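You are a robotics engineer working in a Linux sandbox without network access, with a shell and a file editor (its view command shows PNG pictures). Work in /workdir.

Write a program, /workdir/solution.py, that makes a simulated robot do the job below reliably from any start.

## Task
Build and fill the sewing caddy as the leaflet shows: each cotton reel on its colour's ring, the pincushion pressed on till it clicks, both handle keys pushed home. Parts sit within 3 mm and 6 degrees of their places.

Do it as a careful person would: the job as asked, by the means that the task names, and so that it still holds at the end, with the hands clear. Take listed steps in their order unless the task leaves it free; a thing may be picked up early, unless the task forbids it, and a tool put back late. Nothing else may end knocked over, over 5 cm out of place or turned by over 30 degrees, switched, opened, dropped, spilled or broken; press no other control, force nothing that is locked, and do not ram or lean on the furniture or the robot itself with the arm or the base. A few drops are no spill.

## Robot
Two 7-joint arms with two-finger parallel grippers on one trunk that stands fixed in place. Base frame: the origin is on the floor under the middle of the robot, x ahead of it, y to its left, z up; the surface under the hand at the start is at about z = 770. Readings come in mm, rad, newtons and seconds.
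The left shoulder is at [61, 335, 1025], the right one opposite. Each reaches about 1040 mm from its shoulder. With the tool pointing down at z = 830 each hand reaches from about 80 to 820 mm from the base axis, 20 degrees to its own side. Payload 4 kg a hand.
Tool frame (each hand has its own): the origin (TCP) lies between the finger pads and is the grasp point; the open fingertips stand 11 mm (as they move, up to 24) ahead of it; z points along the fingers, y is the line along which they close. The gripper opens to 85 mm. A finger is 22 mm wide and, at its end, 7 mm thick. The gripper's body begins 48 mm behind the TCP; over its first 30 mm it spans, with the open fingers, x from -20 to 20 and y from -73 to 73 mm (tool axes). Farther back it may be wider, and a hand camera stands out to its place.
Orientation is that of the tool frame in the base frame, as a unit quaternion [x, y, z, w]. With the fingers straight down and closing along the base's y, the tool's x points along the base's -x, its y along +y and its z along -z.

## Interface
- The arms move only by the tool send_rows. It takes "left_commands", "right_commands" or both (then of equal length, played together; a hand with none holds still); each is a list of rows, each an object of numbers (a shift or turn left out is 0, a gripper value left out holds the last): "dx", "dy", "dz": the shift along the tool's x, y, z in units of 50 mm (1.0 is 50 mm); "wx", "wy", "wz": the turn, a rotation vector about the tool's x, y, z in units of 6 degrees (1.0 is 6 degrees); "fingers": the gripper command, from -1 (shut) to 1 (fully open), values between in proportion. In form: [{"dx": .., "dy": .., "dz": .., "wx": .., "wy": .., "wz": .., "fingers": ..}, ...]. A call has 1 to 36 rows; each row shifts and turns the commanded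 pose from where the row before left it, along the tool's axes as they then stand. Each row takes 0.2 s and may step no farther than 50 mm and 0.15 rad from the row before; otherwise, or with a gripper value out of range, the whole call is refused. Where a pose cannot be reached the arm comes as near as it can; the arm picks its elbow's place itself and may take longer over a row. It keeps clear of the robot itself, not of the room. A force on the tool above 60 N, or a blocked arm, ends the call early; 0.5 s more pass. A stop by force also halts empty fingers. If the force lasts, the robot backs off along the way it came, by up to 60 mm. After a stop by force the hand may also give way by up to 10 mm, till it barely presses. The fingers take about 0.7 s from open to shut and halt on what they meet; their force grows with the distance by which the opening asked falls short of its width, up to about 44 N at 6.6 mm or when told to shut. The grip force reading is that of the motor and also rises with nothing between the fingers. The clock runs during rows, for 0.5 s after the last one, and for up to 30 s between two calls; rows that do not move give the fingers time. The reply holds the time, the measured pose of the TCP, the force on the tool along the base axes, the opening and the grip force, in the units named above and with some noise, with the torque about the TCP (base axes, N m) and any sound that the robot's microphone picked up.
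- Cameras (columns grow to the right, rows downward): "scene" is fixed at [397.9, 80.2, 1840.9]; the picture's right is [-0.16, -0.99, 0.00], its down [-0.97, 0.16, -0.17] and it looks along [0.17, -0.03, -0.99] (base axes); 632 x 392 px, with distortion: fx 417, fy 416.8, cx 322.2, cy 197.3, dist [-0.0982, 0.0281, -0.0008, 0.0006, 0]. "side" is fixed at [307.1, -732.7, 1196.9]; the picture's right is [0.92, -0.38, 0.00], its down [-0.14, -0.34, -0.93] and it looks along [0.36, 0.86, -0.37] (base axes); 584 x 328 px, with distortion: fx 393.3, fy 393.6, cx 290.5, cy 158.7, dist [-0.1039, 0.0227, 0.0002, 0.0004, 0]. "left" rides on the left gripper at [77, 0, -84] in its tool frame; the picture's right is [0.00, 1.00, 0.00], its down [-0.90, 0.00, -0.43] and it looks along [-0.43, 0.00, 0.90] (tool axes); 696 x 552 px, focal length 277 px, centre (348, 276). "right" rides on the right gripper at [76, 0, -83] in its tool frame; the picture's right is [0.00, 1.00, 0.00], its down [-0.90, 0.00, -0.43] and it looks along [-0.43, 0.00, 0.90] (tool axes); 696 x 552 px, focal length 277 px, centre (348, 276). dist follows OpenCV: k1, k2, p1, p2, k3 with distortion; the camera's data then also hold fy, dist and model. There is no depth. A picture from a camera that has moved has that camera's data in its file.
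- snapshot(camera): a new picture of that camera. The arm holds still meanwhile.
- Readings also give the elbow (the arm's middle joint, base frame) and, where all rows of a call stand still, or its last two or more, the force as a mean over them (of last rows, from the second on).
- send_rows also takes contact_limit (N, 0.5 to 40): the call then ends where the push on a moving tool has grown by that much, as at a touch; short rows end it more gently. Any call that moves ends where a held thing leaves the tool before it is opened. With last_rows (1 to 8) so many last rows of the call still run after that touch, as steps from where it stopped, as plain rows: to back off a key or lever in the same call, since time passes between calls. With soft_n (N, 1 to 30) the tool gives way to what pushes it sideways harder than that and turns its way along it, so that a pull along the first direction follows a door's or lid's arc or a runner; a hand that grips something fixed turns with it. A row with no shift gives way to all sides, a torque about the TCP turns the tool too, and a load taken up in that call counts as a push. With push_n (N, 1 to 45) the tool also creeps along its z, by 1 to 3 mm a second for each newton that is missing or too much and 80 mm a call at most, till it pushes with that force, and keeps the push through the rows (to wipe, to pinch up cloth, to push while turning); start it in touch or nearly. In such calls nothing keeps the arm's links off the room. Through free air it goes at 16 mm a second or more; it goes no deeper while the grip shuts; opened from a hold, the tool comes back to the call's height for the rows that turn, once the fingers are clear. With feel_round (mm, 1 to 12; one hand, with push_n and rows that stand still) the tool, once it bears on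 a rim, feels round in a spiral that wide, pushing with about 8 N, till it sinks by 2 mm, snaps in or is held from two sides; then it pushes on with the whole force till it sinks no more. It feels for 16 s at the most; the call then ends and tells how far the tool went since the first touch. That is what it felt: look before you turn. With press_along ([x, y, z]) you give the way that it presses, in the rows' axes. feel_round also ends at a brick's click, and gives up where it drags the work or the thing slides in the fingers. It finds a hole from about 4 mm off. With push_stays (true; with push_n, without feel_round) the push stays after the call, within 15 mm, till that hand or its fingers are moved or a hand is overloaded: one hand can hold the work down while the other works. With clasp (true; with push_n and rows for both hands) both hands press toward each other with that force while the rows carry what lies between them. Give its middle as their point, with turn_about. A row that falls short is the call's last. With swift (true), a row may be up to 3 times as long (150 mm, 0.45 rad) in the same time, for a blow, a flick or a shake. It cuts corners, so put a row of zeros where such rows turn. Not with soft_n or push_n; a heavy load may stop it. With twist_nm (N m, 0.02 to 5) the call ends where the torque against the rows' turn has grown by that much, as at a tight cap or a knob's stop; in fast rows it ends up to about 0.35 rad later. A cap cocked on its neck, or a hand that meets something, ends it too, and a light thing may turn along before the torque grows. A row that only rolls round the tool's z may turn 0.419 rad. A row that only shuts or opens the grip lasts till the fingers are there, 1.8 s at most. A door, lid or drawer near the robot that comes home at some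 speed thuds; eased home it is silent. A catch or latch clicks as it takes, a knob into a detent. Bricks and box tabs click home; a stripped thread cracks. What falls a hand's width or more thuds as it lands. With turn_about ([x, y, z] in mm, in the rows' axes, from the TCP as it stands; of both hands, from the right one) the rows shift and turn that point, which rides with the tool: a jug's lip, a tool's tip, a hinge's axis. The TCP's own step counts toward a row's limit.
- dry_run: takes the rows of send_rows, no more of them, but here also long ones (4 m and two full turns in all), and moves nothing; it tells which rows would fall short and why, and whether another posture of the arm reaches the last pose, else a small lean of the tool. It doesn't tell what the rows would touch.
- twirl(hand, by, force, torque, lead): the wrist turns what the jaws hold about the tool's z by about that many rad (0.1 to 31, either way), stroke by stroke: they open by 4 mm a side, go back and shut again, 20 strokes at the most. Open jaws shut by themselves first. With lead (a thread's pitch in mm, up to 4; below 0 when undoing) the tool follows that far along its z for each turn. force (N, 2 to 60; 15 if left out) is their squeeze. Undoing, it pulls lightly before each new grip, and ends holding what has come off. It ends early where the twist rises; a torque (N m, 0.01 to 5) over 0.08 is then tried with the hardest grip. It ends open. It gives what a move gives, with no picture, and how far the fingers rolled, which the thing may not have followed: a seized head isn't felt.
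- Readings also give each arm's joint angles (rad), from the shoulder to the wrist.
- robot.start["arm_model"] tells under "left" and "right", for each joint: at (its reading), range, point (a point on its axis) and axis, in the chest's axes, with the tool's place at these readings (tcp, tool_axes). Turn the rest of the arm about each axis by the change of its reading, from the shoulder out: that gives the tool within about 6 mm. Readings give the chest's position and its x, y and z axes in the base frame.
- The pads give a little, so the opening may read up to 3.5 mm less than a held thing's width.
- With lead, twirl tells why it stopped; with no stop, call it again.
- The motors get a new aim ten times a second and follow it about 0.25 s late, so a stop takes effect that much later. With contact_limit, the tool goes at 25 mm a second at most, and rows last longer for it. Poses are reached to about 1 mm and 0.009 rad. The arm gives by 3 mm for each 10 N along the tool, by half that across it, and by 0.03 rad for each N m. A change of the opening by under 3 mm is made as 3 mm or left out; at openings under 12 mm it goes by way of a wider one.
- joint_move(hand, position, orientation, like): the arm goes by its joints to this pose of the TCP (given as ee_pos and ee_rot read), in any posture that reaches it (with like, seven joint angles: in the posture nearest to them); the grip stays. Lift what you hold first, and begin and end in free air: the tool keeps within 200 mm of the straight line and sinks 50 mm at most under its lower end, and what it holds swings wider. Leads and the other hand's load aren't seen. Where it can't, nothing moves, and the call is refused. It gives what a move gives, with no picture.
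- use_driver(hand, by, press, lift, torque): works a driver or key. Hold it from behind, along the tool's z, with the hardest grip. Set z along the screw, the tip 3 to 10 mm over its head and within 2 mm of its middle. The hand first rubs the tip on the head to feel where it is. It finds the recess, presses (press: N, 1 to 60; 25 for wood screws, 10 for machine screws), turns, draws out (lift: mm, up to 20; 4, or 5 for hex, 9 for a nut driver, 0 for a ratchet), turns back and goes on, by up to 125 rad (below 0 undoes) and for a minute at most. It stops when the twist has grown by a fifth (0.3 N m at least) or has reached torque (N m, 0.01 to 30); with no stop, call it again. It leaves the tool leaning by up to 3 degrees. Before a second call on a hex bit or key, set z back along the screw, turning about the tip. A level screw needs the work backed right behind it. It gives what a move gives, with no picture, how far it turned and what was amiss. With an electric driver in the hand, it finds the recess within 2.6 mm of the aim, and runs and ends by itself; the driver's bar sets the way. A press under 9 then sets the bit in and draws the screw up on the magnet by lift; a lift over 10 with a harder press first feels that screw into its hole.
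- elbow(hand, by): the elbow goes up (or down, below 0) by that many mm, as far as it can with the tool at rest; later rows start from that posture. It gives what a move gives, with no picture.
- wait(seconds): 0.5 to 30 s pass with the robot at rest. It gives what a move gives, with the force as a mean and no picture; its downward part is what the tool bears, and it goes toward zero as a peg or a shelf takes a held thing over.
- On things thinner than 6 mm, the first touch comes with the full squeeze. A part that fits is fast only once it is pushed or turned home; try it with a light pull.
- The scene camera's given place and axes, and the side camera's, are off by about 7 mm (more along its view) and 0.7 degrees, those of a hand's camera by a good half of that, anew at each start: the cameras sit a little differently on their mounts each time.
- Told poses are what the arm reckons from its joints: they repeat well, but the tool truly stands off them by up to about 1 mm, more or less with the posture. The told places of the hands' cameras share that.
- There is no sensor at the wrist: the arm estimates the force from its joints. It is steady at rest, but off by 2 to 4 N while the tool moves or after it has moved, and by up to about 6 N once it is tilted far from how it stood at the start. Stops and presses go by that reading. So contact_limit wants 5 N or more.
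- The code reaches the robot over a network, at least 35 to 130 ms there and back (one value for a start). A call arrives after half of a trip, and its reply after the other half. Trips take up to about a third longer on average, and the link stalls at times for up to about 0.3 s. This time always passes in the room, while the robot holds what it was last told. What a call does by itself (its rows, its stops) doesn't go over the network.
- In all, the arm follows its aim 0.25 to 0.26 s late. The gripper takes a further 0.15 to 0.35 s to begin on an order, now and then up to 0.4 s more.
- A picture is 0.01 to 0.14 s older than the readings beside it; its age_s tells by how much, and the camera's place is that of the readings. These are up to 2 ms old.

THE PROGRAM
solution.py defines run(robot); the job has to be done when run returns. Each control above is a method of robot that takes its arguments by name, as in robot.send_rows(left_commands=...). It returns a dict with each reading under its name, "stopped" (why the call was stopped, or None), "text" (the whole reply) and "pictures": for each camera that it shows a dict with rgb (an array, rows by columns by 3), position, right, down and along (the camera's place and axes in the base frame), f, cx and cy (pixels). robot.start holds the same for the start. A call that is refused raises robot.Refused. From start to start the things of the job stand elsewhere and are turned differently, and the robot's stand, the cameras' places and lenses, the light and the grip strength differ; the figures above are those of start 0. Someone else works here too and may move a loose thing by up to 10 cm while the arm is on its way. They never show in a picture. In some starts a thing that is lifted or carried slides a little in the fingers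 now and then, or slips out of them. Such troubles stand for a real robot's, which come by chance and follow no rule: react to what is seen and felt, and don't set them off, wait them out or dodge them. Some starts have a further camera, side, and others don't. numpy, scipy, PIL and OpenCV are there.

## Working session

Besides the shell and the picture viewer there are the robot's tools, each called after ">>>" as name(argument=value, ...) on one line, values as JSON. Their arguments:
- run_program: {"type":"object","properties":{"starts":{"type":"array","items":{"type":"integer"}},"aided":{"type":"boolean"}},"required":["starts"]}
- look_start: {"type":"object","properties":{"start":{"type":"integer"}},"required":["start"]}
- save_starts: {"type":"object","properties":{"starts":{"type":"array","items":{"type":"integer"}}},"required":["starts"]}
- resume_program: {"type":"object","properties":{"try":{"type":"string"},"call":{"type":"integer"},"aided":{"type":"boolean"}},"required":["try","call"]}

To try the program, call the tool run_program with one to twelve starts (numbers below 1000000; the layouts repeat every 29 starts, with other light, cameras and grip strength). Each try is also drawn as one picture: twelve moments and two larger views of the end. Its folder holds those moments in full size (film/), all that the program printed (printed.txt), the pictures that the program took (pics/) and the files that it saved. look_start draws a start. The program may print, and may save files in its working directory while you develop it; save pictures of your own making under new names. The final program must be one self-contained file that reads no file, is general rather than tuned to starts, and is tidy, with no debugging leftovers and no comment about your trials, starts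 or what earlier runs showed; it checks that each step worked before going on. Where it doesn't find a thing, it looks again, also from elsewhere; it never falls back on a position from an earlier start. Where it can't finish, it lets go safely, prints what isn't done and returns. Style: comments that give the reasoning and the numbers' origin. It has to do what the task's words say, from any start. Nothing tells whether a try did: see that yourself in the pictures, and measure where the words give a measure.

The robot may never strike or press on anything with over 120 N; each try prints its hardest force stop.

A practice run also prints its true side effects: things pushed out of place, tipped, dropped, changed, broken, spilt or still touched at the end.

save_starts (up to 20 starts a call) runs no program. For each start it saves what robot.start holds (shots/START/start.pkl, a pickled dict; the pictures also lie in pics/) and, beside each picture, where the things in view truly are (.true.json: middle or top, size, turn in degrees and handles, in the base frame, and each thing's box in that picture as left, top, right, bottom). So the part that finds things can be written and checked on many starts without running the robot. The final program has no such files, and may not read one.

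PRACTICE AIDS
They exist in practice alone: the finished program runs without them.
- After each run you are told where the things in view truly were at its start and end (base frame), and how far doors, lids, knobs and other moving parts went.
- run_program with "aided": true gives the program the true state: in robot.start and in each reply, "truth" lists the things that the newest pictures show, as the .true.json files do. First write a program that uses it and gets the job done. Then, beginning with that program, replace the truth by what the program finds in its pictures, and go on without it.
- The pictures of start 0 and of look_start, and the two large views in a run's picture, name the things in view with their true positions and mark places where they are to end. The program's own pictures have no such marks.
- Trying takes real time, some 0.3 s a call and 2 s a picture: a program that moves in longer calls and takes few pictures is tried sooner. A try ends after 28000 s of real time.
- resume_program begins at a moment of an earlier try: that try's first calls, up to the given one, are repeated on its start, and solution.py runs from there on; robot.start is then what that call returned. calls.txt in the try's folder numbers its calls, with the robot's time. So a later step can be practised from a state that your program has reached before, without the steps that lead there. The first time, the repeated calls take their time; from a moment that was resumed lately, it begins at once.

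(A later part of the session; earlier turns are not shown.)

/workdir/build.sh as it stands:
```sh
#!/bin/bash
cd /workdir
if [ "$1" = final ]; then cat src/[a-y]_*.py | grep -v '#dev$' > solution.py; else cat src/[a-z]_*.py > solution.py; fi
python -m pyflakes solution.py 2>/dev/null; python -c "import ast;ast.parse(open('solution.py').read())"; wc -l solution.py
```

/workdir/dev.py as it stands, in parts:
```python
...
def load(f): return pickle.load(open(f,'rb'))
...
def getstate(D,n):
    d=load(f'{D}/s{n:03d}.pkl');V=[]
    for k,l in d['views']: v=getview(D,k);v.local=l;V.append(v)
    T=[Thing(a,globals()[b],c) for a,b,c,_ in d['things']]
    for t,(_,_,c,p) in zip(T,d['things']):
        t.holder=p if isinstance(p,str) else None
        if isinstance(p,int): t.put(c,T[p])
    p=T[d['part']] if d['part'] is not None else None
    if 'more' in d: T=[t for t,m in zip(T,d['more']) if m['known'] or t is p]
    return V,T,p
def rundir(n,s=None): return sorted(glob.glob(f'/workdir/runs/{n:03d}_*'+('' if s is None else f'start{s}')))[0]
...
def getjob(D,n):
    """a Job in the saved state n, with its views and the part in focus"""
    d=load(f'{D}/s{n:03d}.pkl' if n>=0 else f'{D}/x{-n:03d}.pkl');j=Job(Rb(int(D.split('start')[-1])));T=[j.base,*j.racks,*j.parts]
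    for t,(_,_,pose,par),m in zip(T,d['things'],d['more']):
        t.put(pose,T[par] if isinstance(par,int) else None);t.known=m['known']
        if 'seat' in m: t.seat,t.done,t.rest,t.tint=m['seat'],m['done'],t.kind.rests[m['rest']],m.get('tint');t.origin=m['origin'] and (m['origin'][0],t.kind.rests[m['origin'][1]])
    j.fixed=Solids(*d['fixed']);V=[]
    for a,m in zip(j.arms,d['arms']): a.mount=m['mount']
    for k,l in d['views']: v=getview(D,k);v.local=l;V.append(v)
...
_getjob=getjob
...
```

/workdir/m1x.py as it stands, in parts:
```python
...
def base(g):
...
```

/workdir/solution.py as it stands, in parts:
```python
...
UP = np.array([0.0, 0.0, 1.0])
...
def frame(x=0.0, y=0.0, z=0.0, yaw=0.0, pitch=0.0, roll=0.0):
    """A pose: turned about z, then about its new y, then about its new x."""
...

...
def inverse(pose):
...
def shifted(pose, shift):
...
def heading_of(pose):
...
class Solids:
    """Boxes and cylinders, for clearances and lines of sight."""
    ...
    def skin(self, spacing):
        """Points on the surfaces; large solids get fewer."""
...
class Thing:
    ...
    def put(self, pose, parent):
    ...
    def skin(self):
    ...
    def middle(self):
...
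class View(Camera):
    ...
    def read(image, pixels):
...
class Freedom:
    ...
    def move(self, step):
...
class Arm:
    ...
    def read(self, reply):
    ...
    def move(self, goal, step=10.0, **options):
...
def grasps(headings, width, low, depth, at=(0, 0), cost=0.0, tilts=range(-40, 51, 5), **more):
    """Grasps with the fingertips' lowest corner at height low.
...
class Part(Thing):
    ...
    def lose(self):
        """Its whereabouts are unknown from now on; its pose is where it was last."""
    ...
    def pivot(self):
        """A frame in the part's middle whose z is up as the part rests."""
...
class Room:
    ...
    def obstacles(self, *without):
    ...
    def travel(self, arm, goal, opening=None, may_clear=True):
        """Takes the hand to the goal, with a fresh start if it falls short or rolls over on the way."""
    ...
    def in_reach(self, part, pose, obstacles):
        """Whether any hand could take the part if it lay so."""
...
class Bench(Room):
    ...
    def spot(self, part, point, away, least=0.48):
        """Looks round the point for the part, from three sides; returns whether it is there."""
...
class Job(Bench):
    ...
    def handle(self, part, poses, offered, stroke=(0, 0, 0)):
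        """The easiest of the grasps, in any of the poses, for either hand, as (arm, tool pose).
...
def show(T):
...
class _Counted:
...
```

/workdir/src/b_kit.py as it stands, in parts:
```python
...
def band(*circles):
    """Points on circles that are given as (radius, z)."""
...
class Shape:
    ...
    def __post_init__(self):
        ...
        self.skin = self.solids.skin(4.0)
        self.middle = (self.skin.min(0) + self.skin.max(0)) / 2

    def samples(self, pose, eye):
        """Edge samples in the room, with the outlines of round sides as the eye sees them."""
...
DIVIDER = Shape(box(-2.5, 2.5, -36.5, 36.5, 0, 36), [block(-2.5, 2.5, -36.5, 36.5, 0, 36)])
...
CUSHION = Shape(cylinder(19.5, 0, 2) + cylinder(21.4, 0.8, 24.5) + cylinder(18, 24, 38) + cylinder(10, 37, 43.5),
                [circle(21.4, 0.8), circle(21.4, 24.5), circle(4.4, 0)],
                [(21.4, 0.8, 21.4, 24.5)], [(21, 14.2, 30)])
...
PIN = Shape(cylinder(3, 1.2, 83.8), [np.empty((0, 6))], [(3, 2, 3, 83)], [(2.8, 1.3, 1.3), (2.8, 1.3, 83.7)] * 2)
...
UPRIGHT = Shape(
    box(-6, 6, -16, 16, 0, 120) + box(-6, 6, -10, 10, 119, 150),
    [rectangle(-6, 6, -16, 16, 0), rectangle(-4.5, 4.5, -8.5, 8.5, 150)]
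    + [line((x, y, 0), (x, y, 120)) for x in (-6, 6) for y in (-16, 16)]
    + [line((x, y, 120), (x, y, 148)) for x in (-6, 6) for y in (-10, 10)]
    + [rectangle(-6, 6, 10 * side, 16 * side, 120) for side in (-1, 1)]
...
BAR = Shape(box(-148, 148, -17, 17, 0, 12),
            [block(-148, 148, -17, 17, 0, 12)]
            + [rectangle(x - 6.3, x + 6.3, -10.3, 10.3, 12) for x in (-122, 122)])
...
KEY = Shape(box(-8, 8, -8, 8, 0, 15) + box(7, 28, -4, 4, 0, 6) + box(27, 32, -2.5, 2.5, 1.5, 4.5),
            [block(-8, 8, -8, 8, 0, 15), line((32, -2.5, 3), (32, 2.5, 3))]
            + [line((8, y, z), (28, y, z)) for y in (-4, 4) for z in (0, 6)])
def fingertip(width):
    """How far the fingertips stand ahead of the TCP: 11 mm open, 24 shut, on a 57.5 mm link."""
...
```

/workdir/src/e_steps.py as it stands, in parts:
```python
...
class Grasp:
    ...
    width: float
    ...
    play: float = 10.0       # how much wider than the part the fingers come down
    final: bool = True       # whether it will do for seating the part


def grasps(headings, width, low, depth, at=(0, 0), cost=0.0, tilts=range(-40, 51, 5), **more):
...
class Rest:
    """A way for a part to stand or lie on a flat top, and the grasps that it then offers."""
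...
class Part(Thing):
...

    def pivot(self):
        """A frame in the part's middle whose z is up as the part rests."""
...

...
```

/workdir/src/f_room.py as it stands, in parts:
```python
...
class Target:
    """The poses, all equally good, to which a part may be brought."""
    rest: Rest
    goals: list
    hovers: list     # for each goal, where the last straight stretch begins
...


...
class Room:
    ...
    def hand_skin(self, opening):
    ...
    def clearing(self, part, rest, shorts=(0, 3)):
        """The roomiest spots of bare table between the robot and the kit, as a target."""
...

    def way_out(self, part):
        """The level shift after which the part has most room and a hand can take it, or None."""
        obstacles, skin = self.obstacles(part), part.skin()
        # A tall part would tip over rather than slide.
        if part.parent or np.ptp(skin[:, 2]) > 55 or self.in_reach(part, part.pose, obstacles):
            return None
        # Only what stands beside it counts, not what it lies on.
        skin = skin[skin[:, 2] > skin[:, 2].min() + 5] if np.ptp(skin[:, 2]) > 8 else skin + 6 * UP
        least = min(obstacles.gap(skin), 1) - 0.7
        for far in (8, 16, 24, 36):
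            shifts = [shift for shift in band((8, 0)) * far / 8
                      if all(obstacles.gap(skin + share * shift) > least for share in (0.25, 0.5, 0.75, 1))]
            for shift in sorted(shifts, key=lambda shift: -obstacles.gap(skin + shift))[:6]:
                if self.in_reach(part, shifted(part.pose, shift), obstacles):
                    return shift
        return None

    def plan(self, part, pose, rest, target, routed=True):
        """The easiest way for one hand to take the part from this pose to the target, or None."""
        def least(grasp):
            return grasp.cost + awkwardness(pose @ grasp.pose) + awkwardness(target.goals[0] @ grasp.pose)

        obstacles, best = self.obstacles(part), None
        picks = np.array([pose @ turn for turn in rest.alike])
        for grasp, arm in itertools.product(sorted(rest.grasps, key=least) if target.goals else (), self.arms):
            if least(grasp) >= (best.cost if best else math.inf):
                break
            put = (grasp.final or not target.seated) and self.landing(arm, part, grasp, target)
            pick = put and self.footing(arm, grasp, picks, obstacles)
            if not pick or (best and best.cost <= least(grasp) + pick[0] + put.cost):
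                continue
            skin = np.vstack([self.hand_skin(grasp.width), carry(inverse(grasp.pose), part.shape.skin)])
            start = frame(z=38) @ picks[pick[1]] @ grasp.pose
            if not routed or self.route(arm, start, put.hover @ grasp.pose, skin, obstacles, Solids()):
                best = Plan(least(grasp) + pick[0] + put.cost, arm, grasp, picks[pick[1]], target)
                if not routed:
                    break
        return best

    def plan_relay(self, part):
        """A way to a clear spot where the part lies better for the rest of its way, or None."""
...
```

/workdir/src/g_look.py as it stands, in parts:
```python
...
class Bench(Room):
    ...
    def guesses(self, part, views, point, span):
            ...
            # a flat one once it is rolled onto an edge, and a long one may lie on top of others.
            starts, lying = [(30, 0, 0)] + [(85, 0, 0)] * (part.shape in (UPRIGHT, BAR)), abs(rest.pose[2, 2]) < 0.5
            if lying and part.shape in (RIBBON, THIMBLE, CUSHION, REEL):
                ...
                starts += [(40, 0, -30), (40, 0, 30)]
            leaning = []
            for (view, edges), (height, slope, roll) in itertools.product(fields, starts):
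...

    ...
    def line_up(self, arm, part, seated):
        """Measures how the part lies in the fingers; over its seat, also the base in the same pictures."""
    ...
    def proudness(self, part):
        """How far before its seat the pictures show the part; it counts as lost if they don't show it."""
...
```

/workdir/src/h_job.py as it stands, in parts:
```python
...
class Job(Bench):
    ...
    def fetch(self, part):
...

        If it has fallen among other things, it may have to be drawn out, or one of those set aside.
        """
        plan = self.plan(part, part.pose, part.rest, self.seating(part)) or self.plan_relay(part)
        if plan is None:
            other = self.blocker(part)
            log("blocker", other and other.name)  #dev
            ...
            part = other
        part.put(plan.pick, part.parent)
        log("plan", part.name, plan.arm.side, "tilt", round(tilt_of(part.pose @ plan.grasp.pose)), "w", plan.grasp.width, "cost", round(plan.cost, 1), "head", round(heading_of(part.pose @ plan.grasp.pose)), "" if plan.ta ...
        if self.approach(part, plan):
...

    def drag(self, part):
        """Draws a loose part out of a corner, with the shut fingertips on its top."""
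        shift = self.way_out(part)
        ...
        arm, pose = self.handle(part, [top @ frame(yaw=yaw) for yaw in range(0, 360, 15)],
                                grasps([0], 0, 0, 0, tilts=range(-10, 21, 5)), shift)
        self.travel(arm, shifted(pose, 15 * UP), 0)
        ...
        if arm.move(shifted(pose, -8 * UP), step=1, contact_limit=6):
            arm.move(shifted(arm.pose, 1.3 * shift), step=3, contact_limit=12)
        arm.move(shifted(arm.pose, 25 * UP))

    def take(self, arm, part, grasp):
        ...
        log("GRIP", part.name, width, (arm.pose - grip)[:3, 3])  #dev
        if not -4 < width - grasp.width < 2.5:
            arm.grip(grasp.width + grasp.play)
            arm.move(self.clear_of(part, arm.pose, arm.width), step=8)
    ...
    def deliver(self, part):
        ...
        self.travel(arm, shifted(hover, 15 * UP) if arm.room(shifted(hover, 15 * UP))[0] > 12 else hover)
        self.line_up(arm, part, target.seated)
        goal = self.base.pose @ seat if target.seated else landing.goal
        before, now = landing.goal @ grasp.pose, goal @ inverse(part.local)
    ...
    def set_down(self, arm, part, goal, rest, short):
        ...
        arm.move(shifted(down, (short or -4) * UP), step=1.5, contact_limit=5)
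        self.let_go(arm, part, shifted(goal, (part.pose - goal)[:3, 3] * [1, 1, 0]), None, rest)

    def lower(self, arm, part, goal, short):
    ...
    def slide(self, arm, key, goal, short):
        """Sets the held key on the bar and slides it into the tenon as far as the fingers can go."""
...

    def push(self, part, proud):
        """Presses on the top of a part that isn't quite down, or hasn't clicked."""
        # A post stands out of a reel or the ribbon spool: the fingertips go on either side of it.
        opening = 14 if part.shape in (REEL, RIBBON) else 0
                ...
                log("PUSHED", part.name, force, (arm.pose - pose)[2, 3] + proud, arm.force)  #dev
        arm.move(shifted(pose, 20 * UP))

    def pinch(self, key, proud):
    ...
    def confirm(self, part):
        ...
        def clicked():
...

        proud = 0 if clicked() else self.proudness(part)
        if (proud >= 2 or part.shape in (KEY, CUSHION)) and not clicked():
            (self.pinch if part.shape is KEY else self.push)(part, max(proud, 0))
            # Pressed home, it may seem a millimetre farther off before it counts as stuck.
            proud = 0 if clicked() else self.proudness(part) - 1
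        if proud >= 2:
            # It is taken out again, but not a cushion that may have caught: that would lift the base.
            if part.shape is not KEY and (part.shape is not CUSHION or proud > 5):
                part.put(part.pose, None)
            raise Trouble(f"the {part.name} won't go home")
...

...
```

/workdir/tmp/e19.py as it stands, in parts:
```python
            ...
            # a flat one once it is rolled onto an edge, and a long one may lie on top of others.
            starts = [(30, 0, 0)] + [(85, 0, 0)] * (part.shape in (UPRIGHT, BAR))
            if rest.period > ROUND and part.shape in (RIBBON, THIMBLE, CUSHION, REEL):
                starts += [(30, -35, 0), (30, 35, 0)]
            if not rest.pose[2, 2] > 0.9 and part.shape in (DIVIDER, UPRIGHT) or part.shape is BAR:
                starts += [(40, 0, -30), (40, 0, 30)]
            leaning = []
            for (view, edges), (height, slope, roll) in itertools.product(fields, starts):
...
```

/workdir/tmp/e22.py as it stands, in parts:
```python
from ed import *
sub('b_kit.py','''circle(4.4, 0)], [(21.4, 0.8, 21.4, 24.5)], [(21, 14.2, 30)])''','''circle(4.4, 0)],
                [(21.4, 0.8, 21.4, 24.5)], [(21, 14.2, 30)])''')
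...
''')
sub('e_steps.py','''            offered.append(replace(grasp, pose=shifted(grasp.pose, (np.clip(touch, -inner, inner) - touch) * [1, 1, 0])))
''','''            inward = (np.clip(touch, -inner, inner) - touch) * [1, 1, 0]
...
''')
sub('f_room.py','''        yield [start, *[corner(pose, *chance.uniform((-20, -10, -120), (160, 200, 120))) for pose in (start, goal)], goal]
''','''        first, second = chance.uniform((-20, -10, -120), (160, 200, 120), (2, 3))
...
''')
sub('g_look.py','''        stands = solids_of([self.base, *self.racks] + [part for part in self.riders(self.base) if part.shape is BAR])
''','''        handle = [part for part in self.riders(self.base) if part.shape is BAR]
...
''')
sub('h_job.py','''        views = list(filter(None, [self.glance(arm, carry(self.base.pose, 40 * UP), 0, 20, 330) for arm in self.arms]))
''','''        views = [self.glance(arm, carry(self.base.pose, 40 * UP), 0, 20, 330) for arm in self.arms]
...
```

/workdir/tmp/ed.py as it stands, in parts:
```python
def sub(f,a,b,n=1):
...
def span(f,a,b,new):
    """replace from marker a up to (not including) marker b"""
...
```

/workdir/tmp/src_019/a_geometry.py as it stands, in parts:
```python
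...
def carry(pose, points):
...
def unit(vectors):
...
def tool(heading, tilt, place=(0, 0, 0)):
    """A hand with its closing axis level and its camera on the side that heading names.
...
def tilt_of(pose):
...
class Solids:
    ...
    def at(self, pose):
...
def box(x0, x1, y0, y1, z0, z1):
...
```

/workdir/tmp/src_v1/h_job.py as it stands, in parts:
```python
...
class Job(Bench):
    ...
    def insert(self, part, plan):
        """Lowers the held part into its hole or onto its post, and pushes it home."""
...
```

View /workdir/tmp/o2.png

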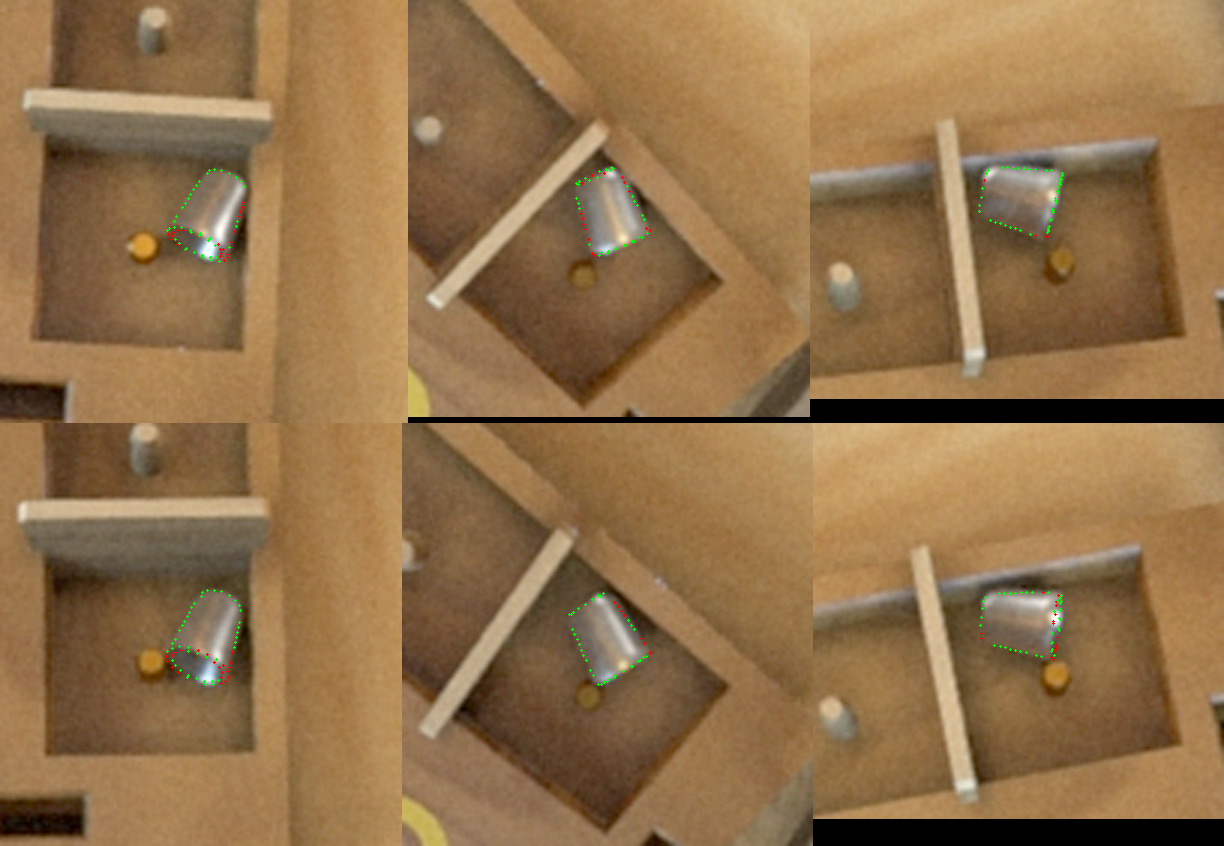

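```bash
cd /workdir; for d in runs/01[789]_* runs/020_*; do grep -q "^DRAG" $d/log.txt && { echo == $d; grep -h "^SPOT\|^DRAG" $d/log.txt | grep -B1 -A1 "^DRAG" | cut -c1-120 | head -12; }; done; echo; grep -h "no hand can take" runs/01[3-9]*/printed.txt runs/020*/printed.txt | sort | uniq -c; for s in 019_start82 020_start2905 020_start116039; do echo == $s; grep -B14 -A10 -m1 "TROUBLE the upright missed" runs/$s/log.txt | grep "line_up\|DOWN\|CAUGHT\|PRESSED\|slid" | cut -c1-220; done; echo; grep -B32 "TROUBLE the pin won" runs/020_start783015/log.txt | grep "line_up\|DOWN\|CAUGHT\|PRESSED\|slid\|CHECK\|PUSH\|plan" | cut -c1-220
```

```text
== runs/018_start68
SPOT key 15.9 0.68/279 (628.20 199.59 776.53 | 22.54 -1.83 0.89) 0 None
DRAG key [ -8.   -13.86   0.  ]
SPOT key 20.3 0.83/220 (617.26 183.03 777.30 | 22.82 -0.01 -0.01) 0 None
== runs/018_start69
SPOT key 4.6 0.48/146 (534.58 -72.12 811.09 | -111.99 7.32 -3.76) 2 None
DRAG key None
SPOT key 3.0 0.06/187 (534.58 -72.12 811.09 | -111.99 7.32 -3.76) 2 None
--
SPOT key 8.2 0.94/26 (558.59 -4.83 827.65 | 64.83 -30.19 5.13) 2 None
DRAG key None
== runs/018_start73
SPOT upright 12.1 0.56/357 (194.88 204.42 777.83 | 89.82 -0.32 11.80) 2 None
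DRAG upright [-16.   0.   0.]
SPOT upright 3.0 0.41/349 (194.88 204.42 777.83 | 89.82 -0.32 11.80) 2 None
--
SPOT upright 12.1 0.58/342 (195.53 175.99 778.56 | 89.32 -2.50 11.75) 2 None
DRAG upright [-16.   0.   0.]
SPOT upright 11.0 0.55/350 (195.59 176.54 780.94 | 89.00 -2.42 11.84) 2 None
== runs/018_start76
SPOT key 17.2 0.71/280 (543.01 318.56 803.80 | 7.54 -0.56 -0.56) 0 None
DRAG key [12.26 10.28  0.  ]
SPOT key 17.7 0.72/286 (554.25 340.65 804.59 | 1.85 0.08 2.03) 0 None
== runs/020_start116039
SPOT thimble 12.5 0.69/168 (603.23 -57.02 799.27 | 56.12 -0.00 -0.00) 1 None
DRAG thimble [-12.26 -10.28   0.  ]
SPOT thimble 11.8 0.65/164 (602.37 -57.44 799.20 | 56.13 -0.01 -0.00) 1 None
DRAG thimble [-18.39 -15.43   0.  ]
SPOT thimble 12.5 0.69/165 (601.25 -59.04 799.43 | 56.02 -3.66 -0.41) 1 None
DRAG thimble [ -8.   -13.86   0.  ]
SPOT thimble 13.3 0.69/165 (600.24 -60.26 799.29 | 57.40 -0.00 0.00) 1 None
DRAG thimble None
SPOT thimble 11.5 0.68/166 (599.99 -59.86 799.01 | 57.02 -0.01 0.00) 1 None
DRAG thimble None
SPOT thimble 8.5 0.66/168 (599.87 -60.04 799.74 | 56.08 -1.83 -0.18) 1 None
DRAG thimble None

      3 Trouble: no hand can take the handle bar as it lies
      5 Trouble: no hand can take the key as it lies
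      9 Trouble: no hand can take the pin as it lies
      8 Trouble: no hand can take the reel as it lies
      6 Trouble: no hand can take the thimble as it lies
      3 Trouble: no hand can take the upright as it lies
== 019_start82
  slid? 0.59/208 10.3 0.60/206 10.6 (-0.03 0.01 -0.03 | -0.01 -0.26 0.11)
line_up upright base (562.39 -3.15 806.45 | 6.27 -0.05 -0.02) [0.85/329, 0.80/380] held (0.10 -0.89 0.47 | -0.09 -0.36 -0.07) [0.49/84, 0.65/124]
DOWN upright 1 [ 0.05 -0.37 24.07] short 0
CAUGHT [ 0.24 -0.64 23.77]
line_up upright base (562.41 -3.52 806.30 | 6.20 -0.08 -0.06) [0.88/319, 0.79/373] held (0.02 0.25 0.01 | 0.42 -0.27 0.10) [0.54/84, 0.64/123]
DOWN upright 2 [-0.91  0.91 23.28] short 0
== 020_start2905
  slid? 0.65/200 12.2 0.68/200 13.4 (-0.02 0.03 -0.15 | 0.02 -0.59 0.45)
line_up upright base (561.71 129.27 806.81 | -58.34 -0.08 -0.07) [0.85/306, 0.81/241] held (-0.58 0.79 -0.28 | -0.07 -0.50 1.00) [0.64/85, 0.71/115]
DOWN upright 1 [ 0.77 -0.3  25.76] short 0
CAUGHT [ 0.77 -0.46 25.66]
  slid? 0.63/202 11.7 0.64/202 12.1 (-0.03 0.02 -0.01 | 0.01 -0.35 0.14)
line_up upright base (561.73 130.04 806.55 | -58.24 0.02 -0.02) [0.85/312, 0.83/244] held (0.08 0.02 -0.02 | 0.01 -0.25 0.18) [0.63/85, 0.63/117]
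DOWN upright 2 [ 0.    1.56 -0.07] short 0
== 020_start116039
  slid? 0.70/227 15.0 0.75/225 16.9 (-0.16 0.59 0.15 | 0.09 0.93 -0.09)
line_up upright base (560.09 10.83 805.61 | 78.55 -0.05 -0.03) [0.78/346, 0.75/181] held (0.12 1.74 -0.21 | 0.14 1.54 -0.07) [0.67/93, 0.81/132]
DOWN upright 1 [ 1.07  0.38 23.65] short 0
CAUGHT [ 1.25  0.45 23.15]
  slid? 0.73/225 16.1 0.74/225 16.6 (-0.02 -0.01 0.11 | 0.03 0.55 -0.02)
line_up upright base (560.22 11.18 805.87 | 78.69 -0.12 0.09) [0.76/339, 0.73/182] held (-0.30 0.25 0.04 | 0.15 0.33 -0.11) [0.66/92, 0.78/133]
DOWN upright 2 [ 0.21  0.63 22.33] short 0

line_up pin base (679.52 84.94 805.93 | 69.22 -0.03 0.05) [0.82/472, 0.86/658] held (0.86 -0.41 -0.27 | 0.29 -0.04 -0.20) [0.43/35, 0.95/38]
DOWN pin 1 [ 0.27 -0.18 -0.02] short 0
PRESSED pin 9 -0.11 [-2.3 -1.7  9.4]
CHECK pin [0.91/30, 0.43/56] (-0.58 -0.48 2.79 | -0.00 0.10 -0.52)
PUSHED pin 14 -1.5 [-2.4 -0.3 13.2]
CHECK pin [0.85/38, 0.54/24] (-0.40 -0.73 3.88 | 0.00 -0.32 -0.18)
```

```bash
cd /workdir; sed -n 112,122p runs/020_start116039/calls.txt | cut -c1-150; cat > tmp/resume.py <<'EOF'


def resumed(robot, D, n):
    class Fake:
        start = pickle.load(open('/workdir/shots/%d/start.pkl' % (int(D.split('start')[-1]) % 29), 'rb'))
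    robot = _Counted(robot)
    j = Job(Fake); j.robot = robot
    d = pickle.load(open(f'{D}/s{n:03d}.pkl' if n >= 0 else f'{D}/x{-n:03d}.pkl', 'rb')); T = [j.base, *j.racks, *j.parts]
    for t, (_, _, pose, par), m in zip(T, d['things'], d['more']):
        t.put(pose, T[par] if isinstance(par, int) else None); t.known = m['known']
        if 'seat' in m: t.seat, t.done, t.rest, t.tint = m['seat'], m['done'], t.kind.rests[m['rest']], m.get('tint'); t.origin = m['origin'] and (m['origin'][0], t.kind.rests[m['origin'][1]])
    j.fixed = Solids(*d['fixed'])
    reply = robot.wait(seconds=0.5)
    for a, m in zip(j.arms, d['arms']):
        a.mount = m['mount']; a.robot = robot; a.read(reply)
        if not hasattr(resumed, 'lens'): pic = robot.snapshot(camera=a.side)['pictures'][a.side]; a.lens = (pic['f'], np.array([pic['cx'], pic['cy']]) - .5, np.array(pic['rgb'].shape[1::-1]))
    return j, T[d['part']]
EOF
cat > tmp/x1.py <<'EOF'
def stroke(j, part, way, force, yaws=range(0, 360, 15)):
    shift = j.base.pose[:3, :3] @ way
    top = frame(*part.middle()[:2], part.skin()[:, 2].max())
    arm, pose = j.handle(part, [top @ frame(yaw=yaw) for yaw in yaws], grasps([0], 0, 0, 0, tilts=range(-5, 6, 5)), shift * .5)
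    j.travel(arm, shifted(pose, 15 * UP), 0)
    if arm.move(shifted(pose, -8 * UP), step=1, contact_limit=6):
        arm.move(shifted(arm.pose, shift), step=1.5, push_n=force, press_along=(arm.pose[:3, :3].T @ -UP).tolist())
    arm.move(shifted(arm.pose, 25 * UP))
    before = inverse(j.base.pose) @ part.pose @ part.pivot()
    part.lose(); j.spot(part, part.middle(), 290)
    print(way, force, 'head', heading_of(pose), show(before), '->', show(inverse(j.base.pose) @ part.pose @ part.pivot()), j.in_reach(part, part.pose, j.obstacles(part)))
def run(robot):
    j, part = resumed(robot, '/workdir/runs/020_start116039', 34); part.known = True
    stroke(j, part, [-10, 2, 0], 6)
    stroke(j, part, [4, 16, 0], 6)
    stroke(j, part, [-10, 2, 0], 10)
EOF
./build.sh; cat tmp/resume.py tmp/x1.py >> solution.py
```

```text
112 188.7 s send_rows
113 191.5 s send_rows
114 191.6 s snapshot
115 194.5 s send_rows
116 194.6 s snapshot
117 197.6 s send_rows
118 198.6 s elbow
119 198.7 s snapshot
120 231.3 s send_rows
121 235.9 s send_rows
122 237.9 s send_rows
2256 solution.py
```

>>> resume_program(try="020_start116039", call=119)

```text
start 116039: the program ran to its end; ended at 316 s after 38 calls; force stops 0; side effects: none; picture: runs/021_start116039/film.png
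truly, at the start (base frame, mm): sewing caddy base middle [560.0, 13.0, 795.0], turned 78.0 degrees; caddy divider middle [660.0, 391.0, 802.0], turned -82.0 degrees; caddy upright middle [634.0, 476.0, 845.0], turned 108.0 degrees; handle key middle [573.0, 379.0, 803.0], turned 8.0 degrees; caddy divider middle [668.0, 331.0, 802.0], turned -82.0 degrees; caddy upright middle [758.0, 344.0, 851.0], turned -82.0 degrees; handle key middle [581.0, 319.0, 803.0], turned 8.0 degrees; caddy handle bar middle [684.0, 255.0, 812.0], turned 8.0 degrees; spool pin middle [773.0, -190.0, 817.0], turned -91.0 degrees; red cotton reel middle [706.0, -309.0, 820.0], turned -91.0 degrees; spool pin middle [772.0, -232.0, 817.0], turned -91.0 degrees; yellow cotton reel middle [648.0, -200.0, 820.0], turned -91.0 degrees; spool pin middle [771.0, -274.0, 817.0], turned -91.0 degrees; green cotton reel middle [645.0, -344.0, 820.0], turned -91.0 degrees; spool pin middle [771.0, -316.0, 817.0], turned -91.0 degrees; blue cotton reel middle [707.0, -237.0, 820.0], turned -91.0 degrees
truly, at the end (base frame, mm): sewing caddy base middle [560.0, 13.0, 795.0], turned 78.0 degrees; caddy divider middle [588.0, -30.0, 805.0], turned -102.0 degrees; caddy upright middle [634.0, 476.0, 845.0], turned 108.0 degrees; handle key middle [573.0, 379.0, 803.0], turned 8.0 degrees; caddy divider middle [603.0, 40.0, 805.0], turned -102.0 degrees; caddy upright middle [758.0, 344.0, 851.0], turned -82.0 degrees; handle key middle [581.0, 319.0, 803.0], turned 8.0 degrees; caddy handle bar middle [684.0, 255.0, 812.0], turned 8.0 degrees; spool pin middle [773.0, -190.0, 817.0], turned -91.0 degrees; red cotton reel middle [706.0, -309.0, 820.0], turned -91.0 degrees; spool pin middle [772.0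, -232.0, 817.0], turned -91.0 degrees; yellow cotton reel middle [648.0, -200.0, 820.0], turned -91.0 degrees; spool pin middle [771.0, -274.0, 817.0], turned -91.0 degrees; green cotton reel middle [645.0, -344.0, 820.0], turned -91.0 degrees; spool pin middle [771.0, -316.0, 817.0], turned -91.0 degrees; blue cotton reel middle [707.0, -237.0, 820.0], turned -91.0 degrees
[-10, 2, 0] 6 head 29.999999999999993 (-59.90 -58.73 -7.41 | -21.37 -0.02 0.06) -> (-61.59 -58.63 -7.75 | -21.48 -2.83 -0.37) False
[4, 16, 0] 6 head 29.999999999999993 (-61.59 -58.63 -7.75 | -21.48 -2.83 -0.37) -> (-59.14 -51.96 -8.17 | -21.50 -3.07 -0.58) False
[-10, 2, 0] 10 head 29.999999999999993 (-59.14 -51.96 -8.17 | -21.50 -3.07 -0.58) -> (-60.15 -52.87 -7.28 | -26.55 -0.01 0.06) False
```

```bash
cd /workdir/tmp; cat > e23.py <<'EOF'
from ed import *
sub('e_steps.py','''    final: bool = True       # whether it will do for seating the part
''','''    final: bool = True       # whether it will do for seating the part
    odd: bool = False        # the fingers will push the part about as they close
''')
sub('f_room.py','''    def plan(self, part, pose, rest, target, routed=True):
        """The easiest way for one hand to take the part from this pose to the target, or None."""
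''','''    def odd_grasps(self, part):
        """Grasps wherever both fingers have room beside the part, however askew and off its middle."""
        obstacles, fingers = self.obstacles(part), self.hand_skin(0) - fingertip(0) * UP
        fingers = [fingers[(fingers[:, 2] > -40) & (side * fingers[:, 1] > -0.01)] for side in (-1, 1)]
        for heading, tilt in itertools.product(range(0, 360, 15), (0, 20, 40, -25)):
            hand = tool(heading, tilt, part.middle())
            x, y, z = carry(inverse(hand), part.skin()).T
            for along, tip in itertools.product(np.arange(x.min() - 4, x.max() + 5, 3), np.arange(z.min() + 4, z.max(), 2)):
                # The pads, 22 mm wide, have to cover the place where it is widest, or it is squeezed out.
                passed, touched = y[np.abs(x - along) < 14], y[(np.abs(x - along) < 9.5) & (z < tip - 1)]
                if len(touched) < 4 or not np.ptp(passed) - 2.5 < np.ptp(touched) < 65:
                    continue
                rooms, pads = zip(*[
                    max((min(obstacles.gap(carry(hand, finger + (along, flank + side * gap, tip)), 3), gap), flank + side * gap)
                        for gap in (1.5, 3, 7))
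                    for side, finger, flank in zip((-1, 1), fingers, (passed.min(), passed.max()))])
                if min(rooms) > 0.7:
                    opening, width = pads[1] - pads[0], np.ptp(touched)
                    pose = hand @ frame(along, sum(pads) / 2, tip - fingertip(opening))
                    cost = width / 5 - min(rooms) + abs(along) / 5 + np.ptp(passed) - width - min(tip, 4) / 2
                    yield Grasp(inverse(part.pose) @ pose, width, cost, play=opening - width, odd=True)

    def plan_rescue(self, part):
        """A way to get the part onto a clear spot in one of its odd grasps, or None."""
        lying = shifted(part.pose, -np.append(part.middle()[:2], part.skin()[:, 2].min()))
        rest = Rest(lying, 360, [])
        rest.grasps = list(self.odd_grasps(part))
        return self.plan(part, part.pose, rest, replace(self.clearing(part, rest, (3, 8, 15)), rest=None))

    def plan(self, part, pose, rest, target, routed=True):
        """The easiest way for one hand to take the part from this pose to the target, or None."""
''')
EOF
python3 e23.py; cd ..; cat > tmp/mc.py <<'EOF'
import sys; sys.path.insert(0,'/workdir')
import dev
from dev import *
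dev.log=lambda *a:None
name,N,seed=sys.argv[1],int(sys.argv[2]),int(sys.argv[3])
j,V,p=dev._getjob(rundir(20,116039),34)
k=next(i for i,s in enumerate(j.steps) if s[0].name==name)
for i,s in enumerate(j.steps):
    for q in s:
        q.known=True;q.rest=q.kind.rests[0]
        if i<k: q.parent,q.local=j.base,q.seat
        elif q.name=='thimble': q.parent,q.local=q.berth
p=j.steps[k][0];rng=np.random.default_rng(seed);n=0
while n<N:
    j.base.local=frame(rng.uniform(550,680),rng.uniform(-30,80),806,rng.uniform(0,360))
    for _ in range(5000):
        r=rng.choice(len(p.kind.rests),p=[.1,.75,.15] if name=='thimble' else None);p.rest=p.kind.rests[r]
        x,y,a=rng.uniform(-104,104),rng.uniform(-68,-4),rng.uniform(0,360)
        p.put(j.base.pose@frame(x,y,-15.9,a)@p.rest.pose,None)
        if j.obstacles(p).gap(p.skin()+.3*UP)>0: break
    n+=1;t=time.time()
    reach=j.in_reach(p,p.pose,j.obstacles(p));t1=time.time()
    pl=None if reach else j.plan_rescue(p)
    print(r,'%.0f %.0f %.0f'%(x,y,a%180),'reach' if reach else 'odd w%.0f+%.0f c%.1f tilt%.0f'%(pl.grasp.width,pl.grasp.play,pl.cost,tilt_of(p.pose@pl.grasp.pose)) if pl else 'NONE','%.0f %.0f'%(t1-t,time.time()-t1),flush=True)
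EOF
(timeout 560 python3 tmp/mc.py thimble 24 0 > tmp/mc1.txt & timeout 560 python3 tmp/mc.py key 24 0 > tmp/mc2.txt; wait); paste tmp/mc1.txt tmp/mc2.txt | column -t -s$'\t'
```

```text
bash: column: command not found
```

```bash
cd /workdir; pr -m -t -w 110 tmp/mc1.txt tmp/mc2.txt
```

```text
1 -76 -22 9 reach 0 0				       3 18 -33 111 NONE 0 6
0 17 -49 62 odd w19+5 c6.1 tilt0 1 7		       3 -18 -29 70 NONE 1 7
1 6 -18 149 odd w24+7 c4.5 tilt-0 0 4		       0 6 -14 175 NONE 0 6
2 -90 -14 24 odd w19+10 c5.5 tilt0 2 7		       1 19 -46 109 odd w9+6 c11.7 tilt40 1 12
1 -18 -15 4 NONE 0 4				       4 -13 -18 0 NONE 1 7
2 -92 -44 155 reach 0 0				       1 21 -17 67 NONE 1 10
1 -86 -43 134 odd w25+7 c4.1 tilt-0 0 4		       3 20 -45 85 NONE 1 5
2 -86 -23 104 reach 0 0				       1 13 -56 96 odd w10+11 c6.7 tilt40 1 9
2 -75 -23 116 reach 0 0				       1 17 -16 50 NONE 1 10
2 -86 -23 118 reach 0 0				       3 -21 -47 89 NONE 1 6
0 -53 -31 142 odd w19+6 c2.7 tilt0 1 6		       0 -19 -52 82 NONE 0 6
1 18 -37 92 reach 0 0				       3 -14 -30 73 NONE 1 6
1 -56 -20 52 odd w16+7 c5.1 tilt0 0 4		       1 -11 -17 24 odd w15+10 c6.4 tilt20 1 10
1 -88 -33 69 reach 0 0				       3 25 -29 121 NONE 1 6
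1 12 -43 45 odd w25+6 c3.1 tilt0 1 5		       2 7 -14 172 NONE 1 5
0 -4 -56 170 reach 0 0				       0 -21 -37 64 NONE 0 6
2 -13 -18 0 reach 1 0				       3 10 -54 44 NONE 0 6
1 20 -22 53 odd w21+6 c5.7 tilt-0 1 5		       4 6 -59 166 NONE 0 6
2 -69 -58 44 reach 0 0				       3 -11 -48 177 NONE 1 6
2 -17 -43 40 reach 0 0				       1 6 -57 132 odd w22+8 c11.1 tilt-0 1 12
1 -87 -47 154 odd w26+6 c9.3 tilt-0 0 4		       0 -14 -52 176 NONE 0 5
2 -15 -14 5 odd w19+10 c5.6 tilt0 3 7		       4 -18 -42 98 NONE 1 5
1 -66 -18 98 odd w20+5 c10.4 tilt20 0 4		       1 19 -26 77 odd w10+6 c13.2 tilt40 1 12
1 -50 -52 98 NONE 0 4				       1 -21 -41 151 odd w5+11 c19.3 tilt40 1 11
```

```bash
cd /workdir/tmp; cat > e24.py <<'EOF'
from ed import *
span('f_room.py','    def way_out','''    def plan(self, part, pose''','''    def way_out(self, part):
        """The level shift after which a hand can take the part, else one that gives it more room, or None."""
        obstacles, skin = self.obstacles(part), part.skin()
        # A tall part would tip over rather than slide.
        if part.parent or np.ptp(skin[:, 2]) > 55 or self.in_reach(part, part.pose, obstacles):
            return None
        # Only what stands beside it counts, not what it lies on.
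        skin = skin[skin[:, 2] > skin[:, 2].min() + 5] if np.ptp(skin[:, 2]) > 8 else skin + 6 * UP
        across = unit(np.cross(part.pose[:3, 2], UP))
        ways = (across, -across) if part.rolls() else band((8, 0)) / 8
        room, better = obstacles.gap(skin), []
        for far in (5, 8, 16, 24, 36):
            shifts = [far * way for way in ways if all(
                obstacles.gap(skin + share * far * way) > min(room, 1) - 0.7 for share in (0.25, 0.5, 0.75, 1))]
            for shift in sorted(shifts, key=lambda shift: -obstacles.gap(skin + shift))[:6]:
                if self.in_reach(part, shifted(part.pose, shift), obstacles):
                    return shift
                if obstacles.gap(skin + shift) > room + 1.5:
                    better.append(shift)
        return max(better, key=lambda shift: obstacles.gap(skin + shift), default=None)

    def odd_grasps(self, part):
        """Grasps wherever both fingers have room beside the part, however askew they are to it."""
        obstacles, ends = self.obstacles(part), self.hand_skin(0) - fingertip(0) * UP
        fingers = {side: ends[(ends[:, 2] > -40) & (side * ends[:, 1] > -0.01)] for side in (-1, 1)}
        for heading, tilt in itertools.product(range(0, 360, 15), (0, 20, 40, -25)):
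            hand = tool(heading, tilt, part.middle())
            x, y, z = carry(inverse(hand), part.skin()).T
            for along, tip in itertools.product(np.arange(x.min(), x.max() + 3, 3), np.arange(z.min() + 4, z.max(), 2)):
                # The pads, 22 mm wide, have to cover the place where it is widest, or they squeeze it out.
                passed, touched = y[np.abs(x - along) < 14], y[(np.abs(x - along) < 9.5) & (z < tip - 1)]
                if len(touched) < 4 or not max(np.ptp(passed) - 2.5, part.shape.thickness - 1) < np.ptp(touched) < 65:
                    continue
                flanks, width = {-1: passed.min(), 1: passed.max()}, np.ptp(touched)
                rooms = {side: obstacles.gap(carry(hand, finger + (along, flanks[side] + 1.5 * side, tip)), 6)
                         for side, finger in fingers.items()}
                held = box(along - 11, along + 11, *flanks.values(), tip - 12, tip - 1).at(hand)
                if min(rooms.values()) > 0.7 and obstacles.gap(held.skin(3), 1) > 0:
                    # Each finger comes down midway between the part and whatever is next to it.
                    first, last = (flanks[side] + side * (1.5 + rooms[side]) / 2 for side in (-1, 1))
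                    pose = hand @ frame(along, (first + last) / 2, tip - fingertip(last - first))
                    cost = (width + abs(along)) / 5 + np.ptp(passed) - width - min(*rooms.values(), 3) - min(tip, 4) / 2
                    yield Grasp(inverse(part.pose) @ pose, width, cost, play=last - first - width, odd=True)

    def plan_rescue(self, part):
        """A way to get the part to a clear spot in one of its odd grasps, or None."""
        rest = Rest(shifted(part.pose, -np.append(part.middle()[:2], part.skin()[:, 2].min())), 360, [])
        rest.grasps = list(self.odd_grasps(part))
        return self.plan(part, part.pose, rest, replace(self.clearing(part, rest, (3, 8, 15)), rest=None))

''')
sub('f_room.py','''    rest: Rest
    goals: list''','''    rest: Rest       # None if there is no telling how the part will come to lie
    goals: list''')
sub('b_kit.py','''        self.middle = (self.skin.min(0) + self.skin.max(0)) / 2
''','''        self.middle = (self.skin.min(0) + self.skin.max(0)) / 2
        self.thickness = np.ptp(self.skin, axis=0).min()
''')
sub('e_steps.py','''    def pivot(self):''','''    def rolls(self):
        """Whether it lies on a round side."""
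        return bool(self.shape.flanks) and abs(self.rest.pose[2, 2]) < 0.5

    def pivot(self):''')
span('g_look.py','''            starts, lying = [(30, 0, 0)]''','''            leaning = []''','''            starts = [(30, 0, 0)] + [(85, 0, 0)] * (part.shape in (UPRIGHT, BAR))
            if part.rolls() and part.shape is not PIN:
                starts += [(30, -35, 0), (30, 35, 0)]
            if part.shape is BAR or part.shape in (DIVIDER, UPRIGHT) and rest is not upright:
                starts += [(40, 0, -30), (40, 0, 30)]
''')
sub('h_job.py','''        If it has fallen among other things, it may have to be drawn out, or one of those set aside.
''','''        If it has fallen among other things, one of those may have to be set aside, or it has to be
        fished out or drawn out first.
''')
span('h_job.py','''            if plan is None:
                return self.drag(part)''','''        part.put(plan.pick''','''            part, plan = (other, plan) if plan else (part, self.plan_rescue(part))
            if plan is None:
                return self.drag(part)
''')
sub('h_job.py','''"" if plan.target.seated else "RELAY")''','''"" if plan.target.seated else "ODD" if plan.grasp.odd else "RELAY")''')
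sub('h_job.py','''"""Draws a loose part out of a corner, with the shut fingertips on its top."""''','''"""Draws or rolls a loose part out of a corner, with the shut fingertips on its top."""''')
sub('h_job.py','''            arm.move(shifted(arm.pose, 1.3 * shift), step=3, contact_limit=12)
''','''            if part.rolls():
                # It comes half as far as the fingers go, and its top may fall away under them.
                arm.move(shifted(arm.pose, 2.2 * shift), step=1.5, push_n=6, press_along=(-arm.pose[2, :3]).tolist())
            else:
                arm.move(shifted(arm.pose, 1.3 * shift), step=3, contact_limit=12)
''')
sub('h_job.py','''tilts=range(-10, 21, 5)), shift)''','''tilts=range(-10, 21, 5)), (1 + part.rolls()) * shift)''')
sub('h_job.py','''        if not -4 < width - grasp.width < 2.5:
''','''        if not (part.shape.thickness if grasp.odd else grasp.width) - 4 < width < grasp.width + 2.5:
            arm.balked += [grip] * grasp.odd
''')
sub('h_job.py','''        self.line_up(arm, part, target.seated)
''','''        if target.rest:
            self.line_up(arm, part, target.seated)
''')
sub('h_job.py','''* [1, 1, 0]), None, rest)
''','''* [1, 1, 0]), None, rest or part.rest)
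        part.known = rest is not None
''')
# a push that reaches the seated height settles the matter
span('h_job.py','''    def push(self''','''        # A post stands''','''    def push(self, part, proud):
        """Presses on the top of a part that isn't quite down, or hasn't clicked; returns how proud it felt."""
''')
sub('h_job.py','''        arm.move(shifted(pose, 20 * UP))
''','''        felt = (arm.pose - pose)[2, 3] + proud
        arm.move(shifted(pose, 20 * UP))
        return felt
''')
span('h_job.py','''        if (proud >= 2 or part.shape in''','''        if proud >= 2:
            # It is taken''','''        if (proud >= 2 or part.shape in (KEY, CUSHION)) and not clicked():
            felt = (self.pinch if part.shape is KEY else self.push)(part, max(proud, 0))
            # Pressed home, it may seem a millimetre farther off before it counts as stuck.
            proud = 0 if clicked() else self.proudness(part) - 1
            # A pin's rounded end shows its height only to about 4 mm; the fingertips tell it better.
            if part.shape is PIN and proud < 5 and -3 < felt < 1:
                proud = 0
''')
EOF
python3 e24.py; cd ..; (timeout 560 python3 tmp/mc.py thimble 24 0 > tmp/mc1.txt & timeout 560 python3 tmp/mc.py key 24 0 > tmp/mc2.txt; wait); pr -m -t -w 110 tmp/mc1.txt tmp/mc2.txt | grep -v "reach.*NONE"; grep -h "^PUSHED" runs/01[6-9]*/log.txt runs/020*/log.txt | cut -d' ' -f2-5 | sort | awk '{printf "%s; ",$0}'
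```

```text
0 17 -49 62 NONE 0 1				       3 -18 -29 70 NONE 0 1
1 6 -18 149 odd w23+6 c9.3 tilt20 0 1		       0 6 -14 175 NONE 0 2
2 -90 -14 24 odd w19+6 c5.3 tilt0 1 2		       1 19 -46 109 NONE 1 2
1 -18 -15 4 NONE 0 1				       4 -13 -18 0 NONE 0 2
1 -86 -43 134 odd w25+7 c5.6 tilt-0 0 1		       3 20 -45 85 NONE 1 1
0 -53 -31 142 odd w19+5 c2.5 tilt0 0 1		       0 -19 -52 82 NONE 0 2
1 -56 -20 52 NONE 0 1				       1 -11 -17 24 NONE 1 3
1 12 -43 45 odd w26+7 c8.7 tilt20 0 1		       2 7 -14 172 NONE 0 1
1 20 -22 53 odd w19+6 c10.7 tilt20 0 1		       4 6 -59 166 NONE 0 2
1 -87 -47 154 odd w25+6 c12.3 tilt20 0 1	       0 -14 -52 176 NONE 0 1
2 -15 -14 5 odd w19+5 c5.4 tilt0 2 2		       4 -18 -42 98 NONE 0 1
1 -66 -18 98 odd w20+4 c9.7 tilt20 0 1		       1 19 -26 77 NONE 1 2
1 -50 -52 98 NONE 0 1				       1 -21 -41 151 NONE 0 2
divider 14 -2.11 [-6.4; divider 14 -2.79 [-4.2; pin 14 -0.94 [-0.3; pin 14 -1.5 [-2.4; pin 14 -1.78 [-1.1; pin 14 -1.8 [-1.4; pin 14 -1.8 [-2.; pin 14 -1.83 [-2.8; pin 14 -1.84 [-1.1; pin 14 -1.87 [-1.2; pin 14 -1.93 [-3.1; pin 14 -2.04 [; pin 14 -2.12 [-1.7; pin 14 -2.34 [-2.2; pin 14 -2.58 [; pin 14 -2.66 [-0.9; pin 14 -2.86 [-0.1; pin 14 -26.75 [; pin 14 -4.06 [; pincushion 22 -0.52 [-6.1; pincushion 22 -1.06 [-6.9; pincushion 22 -1.3 [-6.8; pincushion 22 -2.36 [-4.9; pincushion 30 -0.62 [-8.7; pincushion 38 -0.92 [-12.; 
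```

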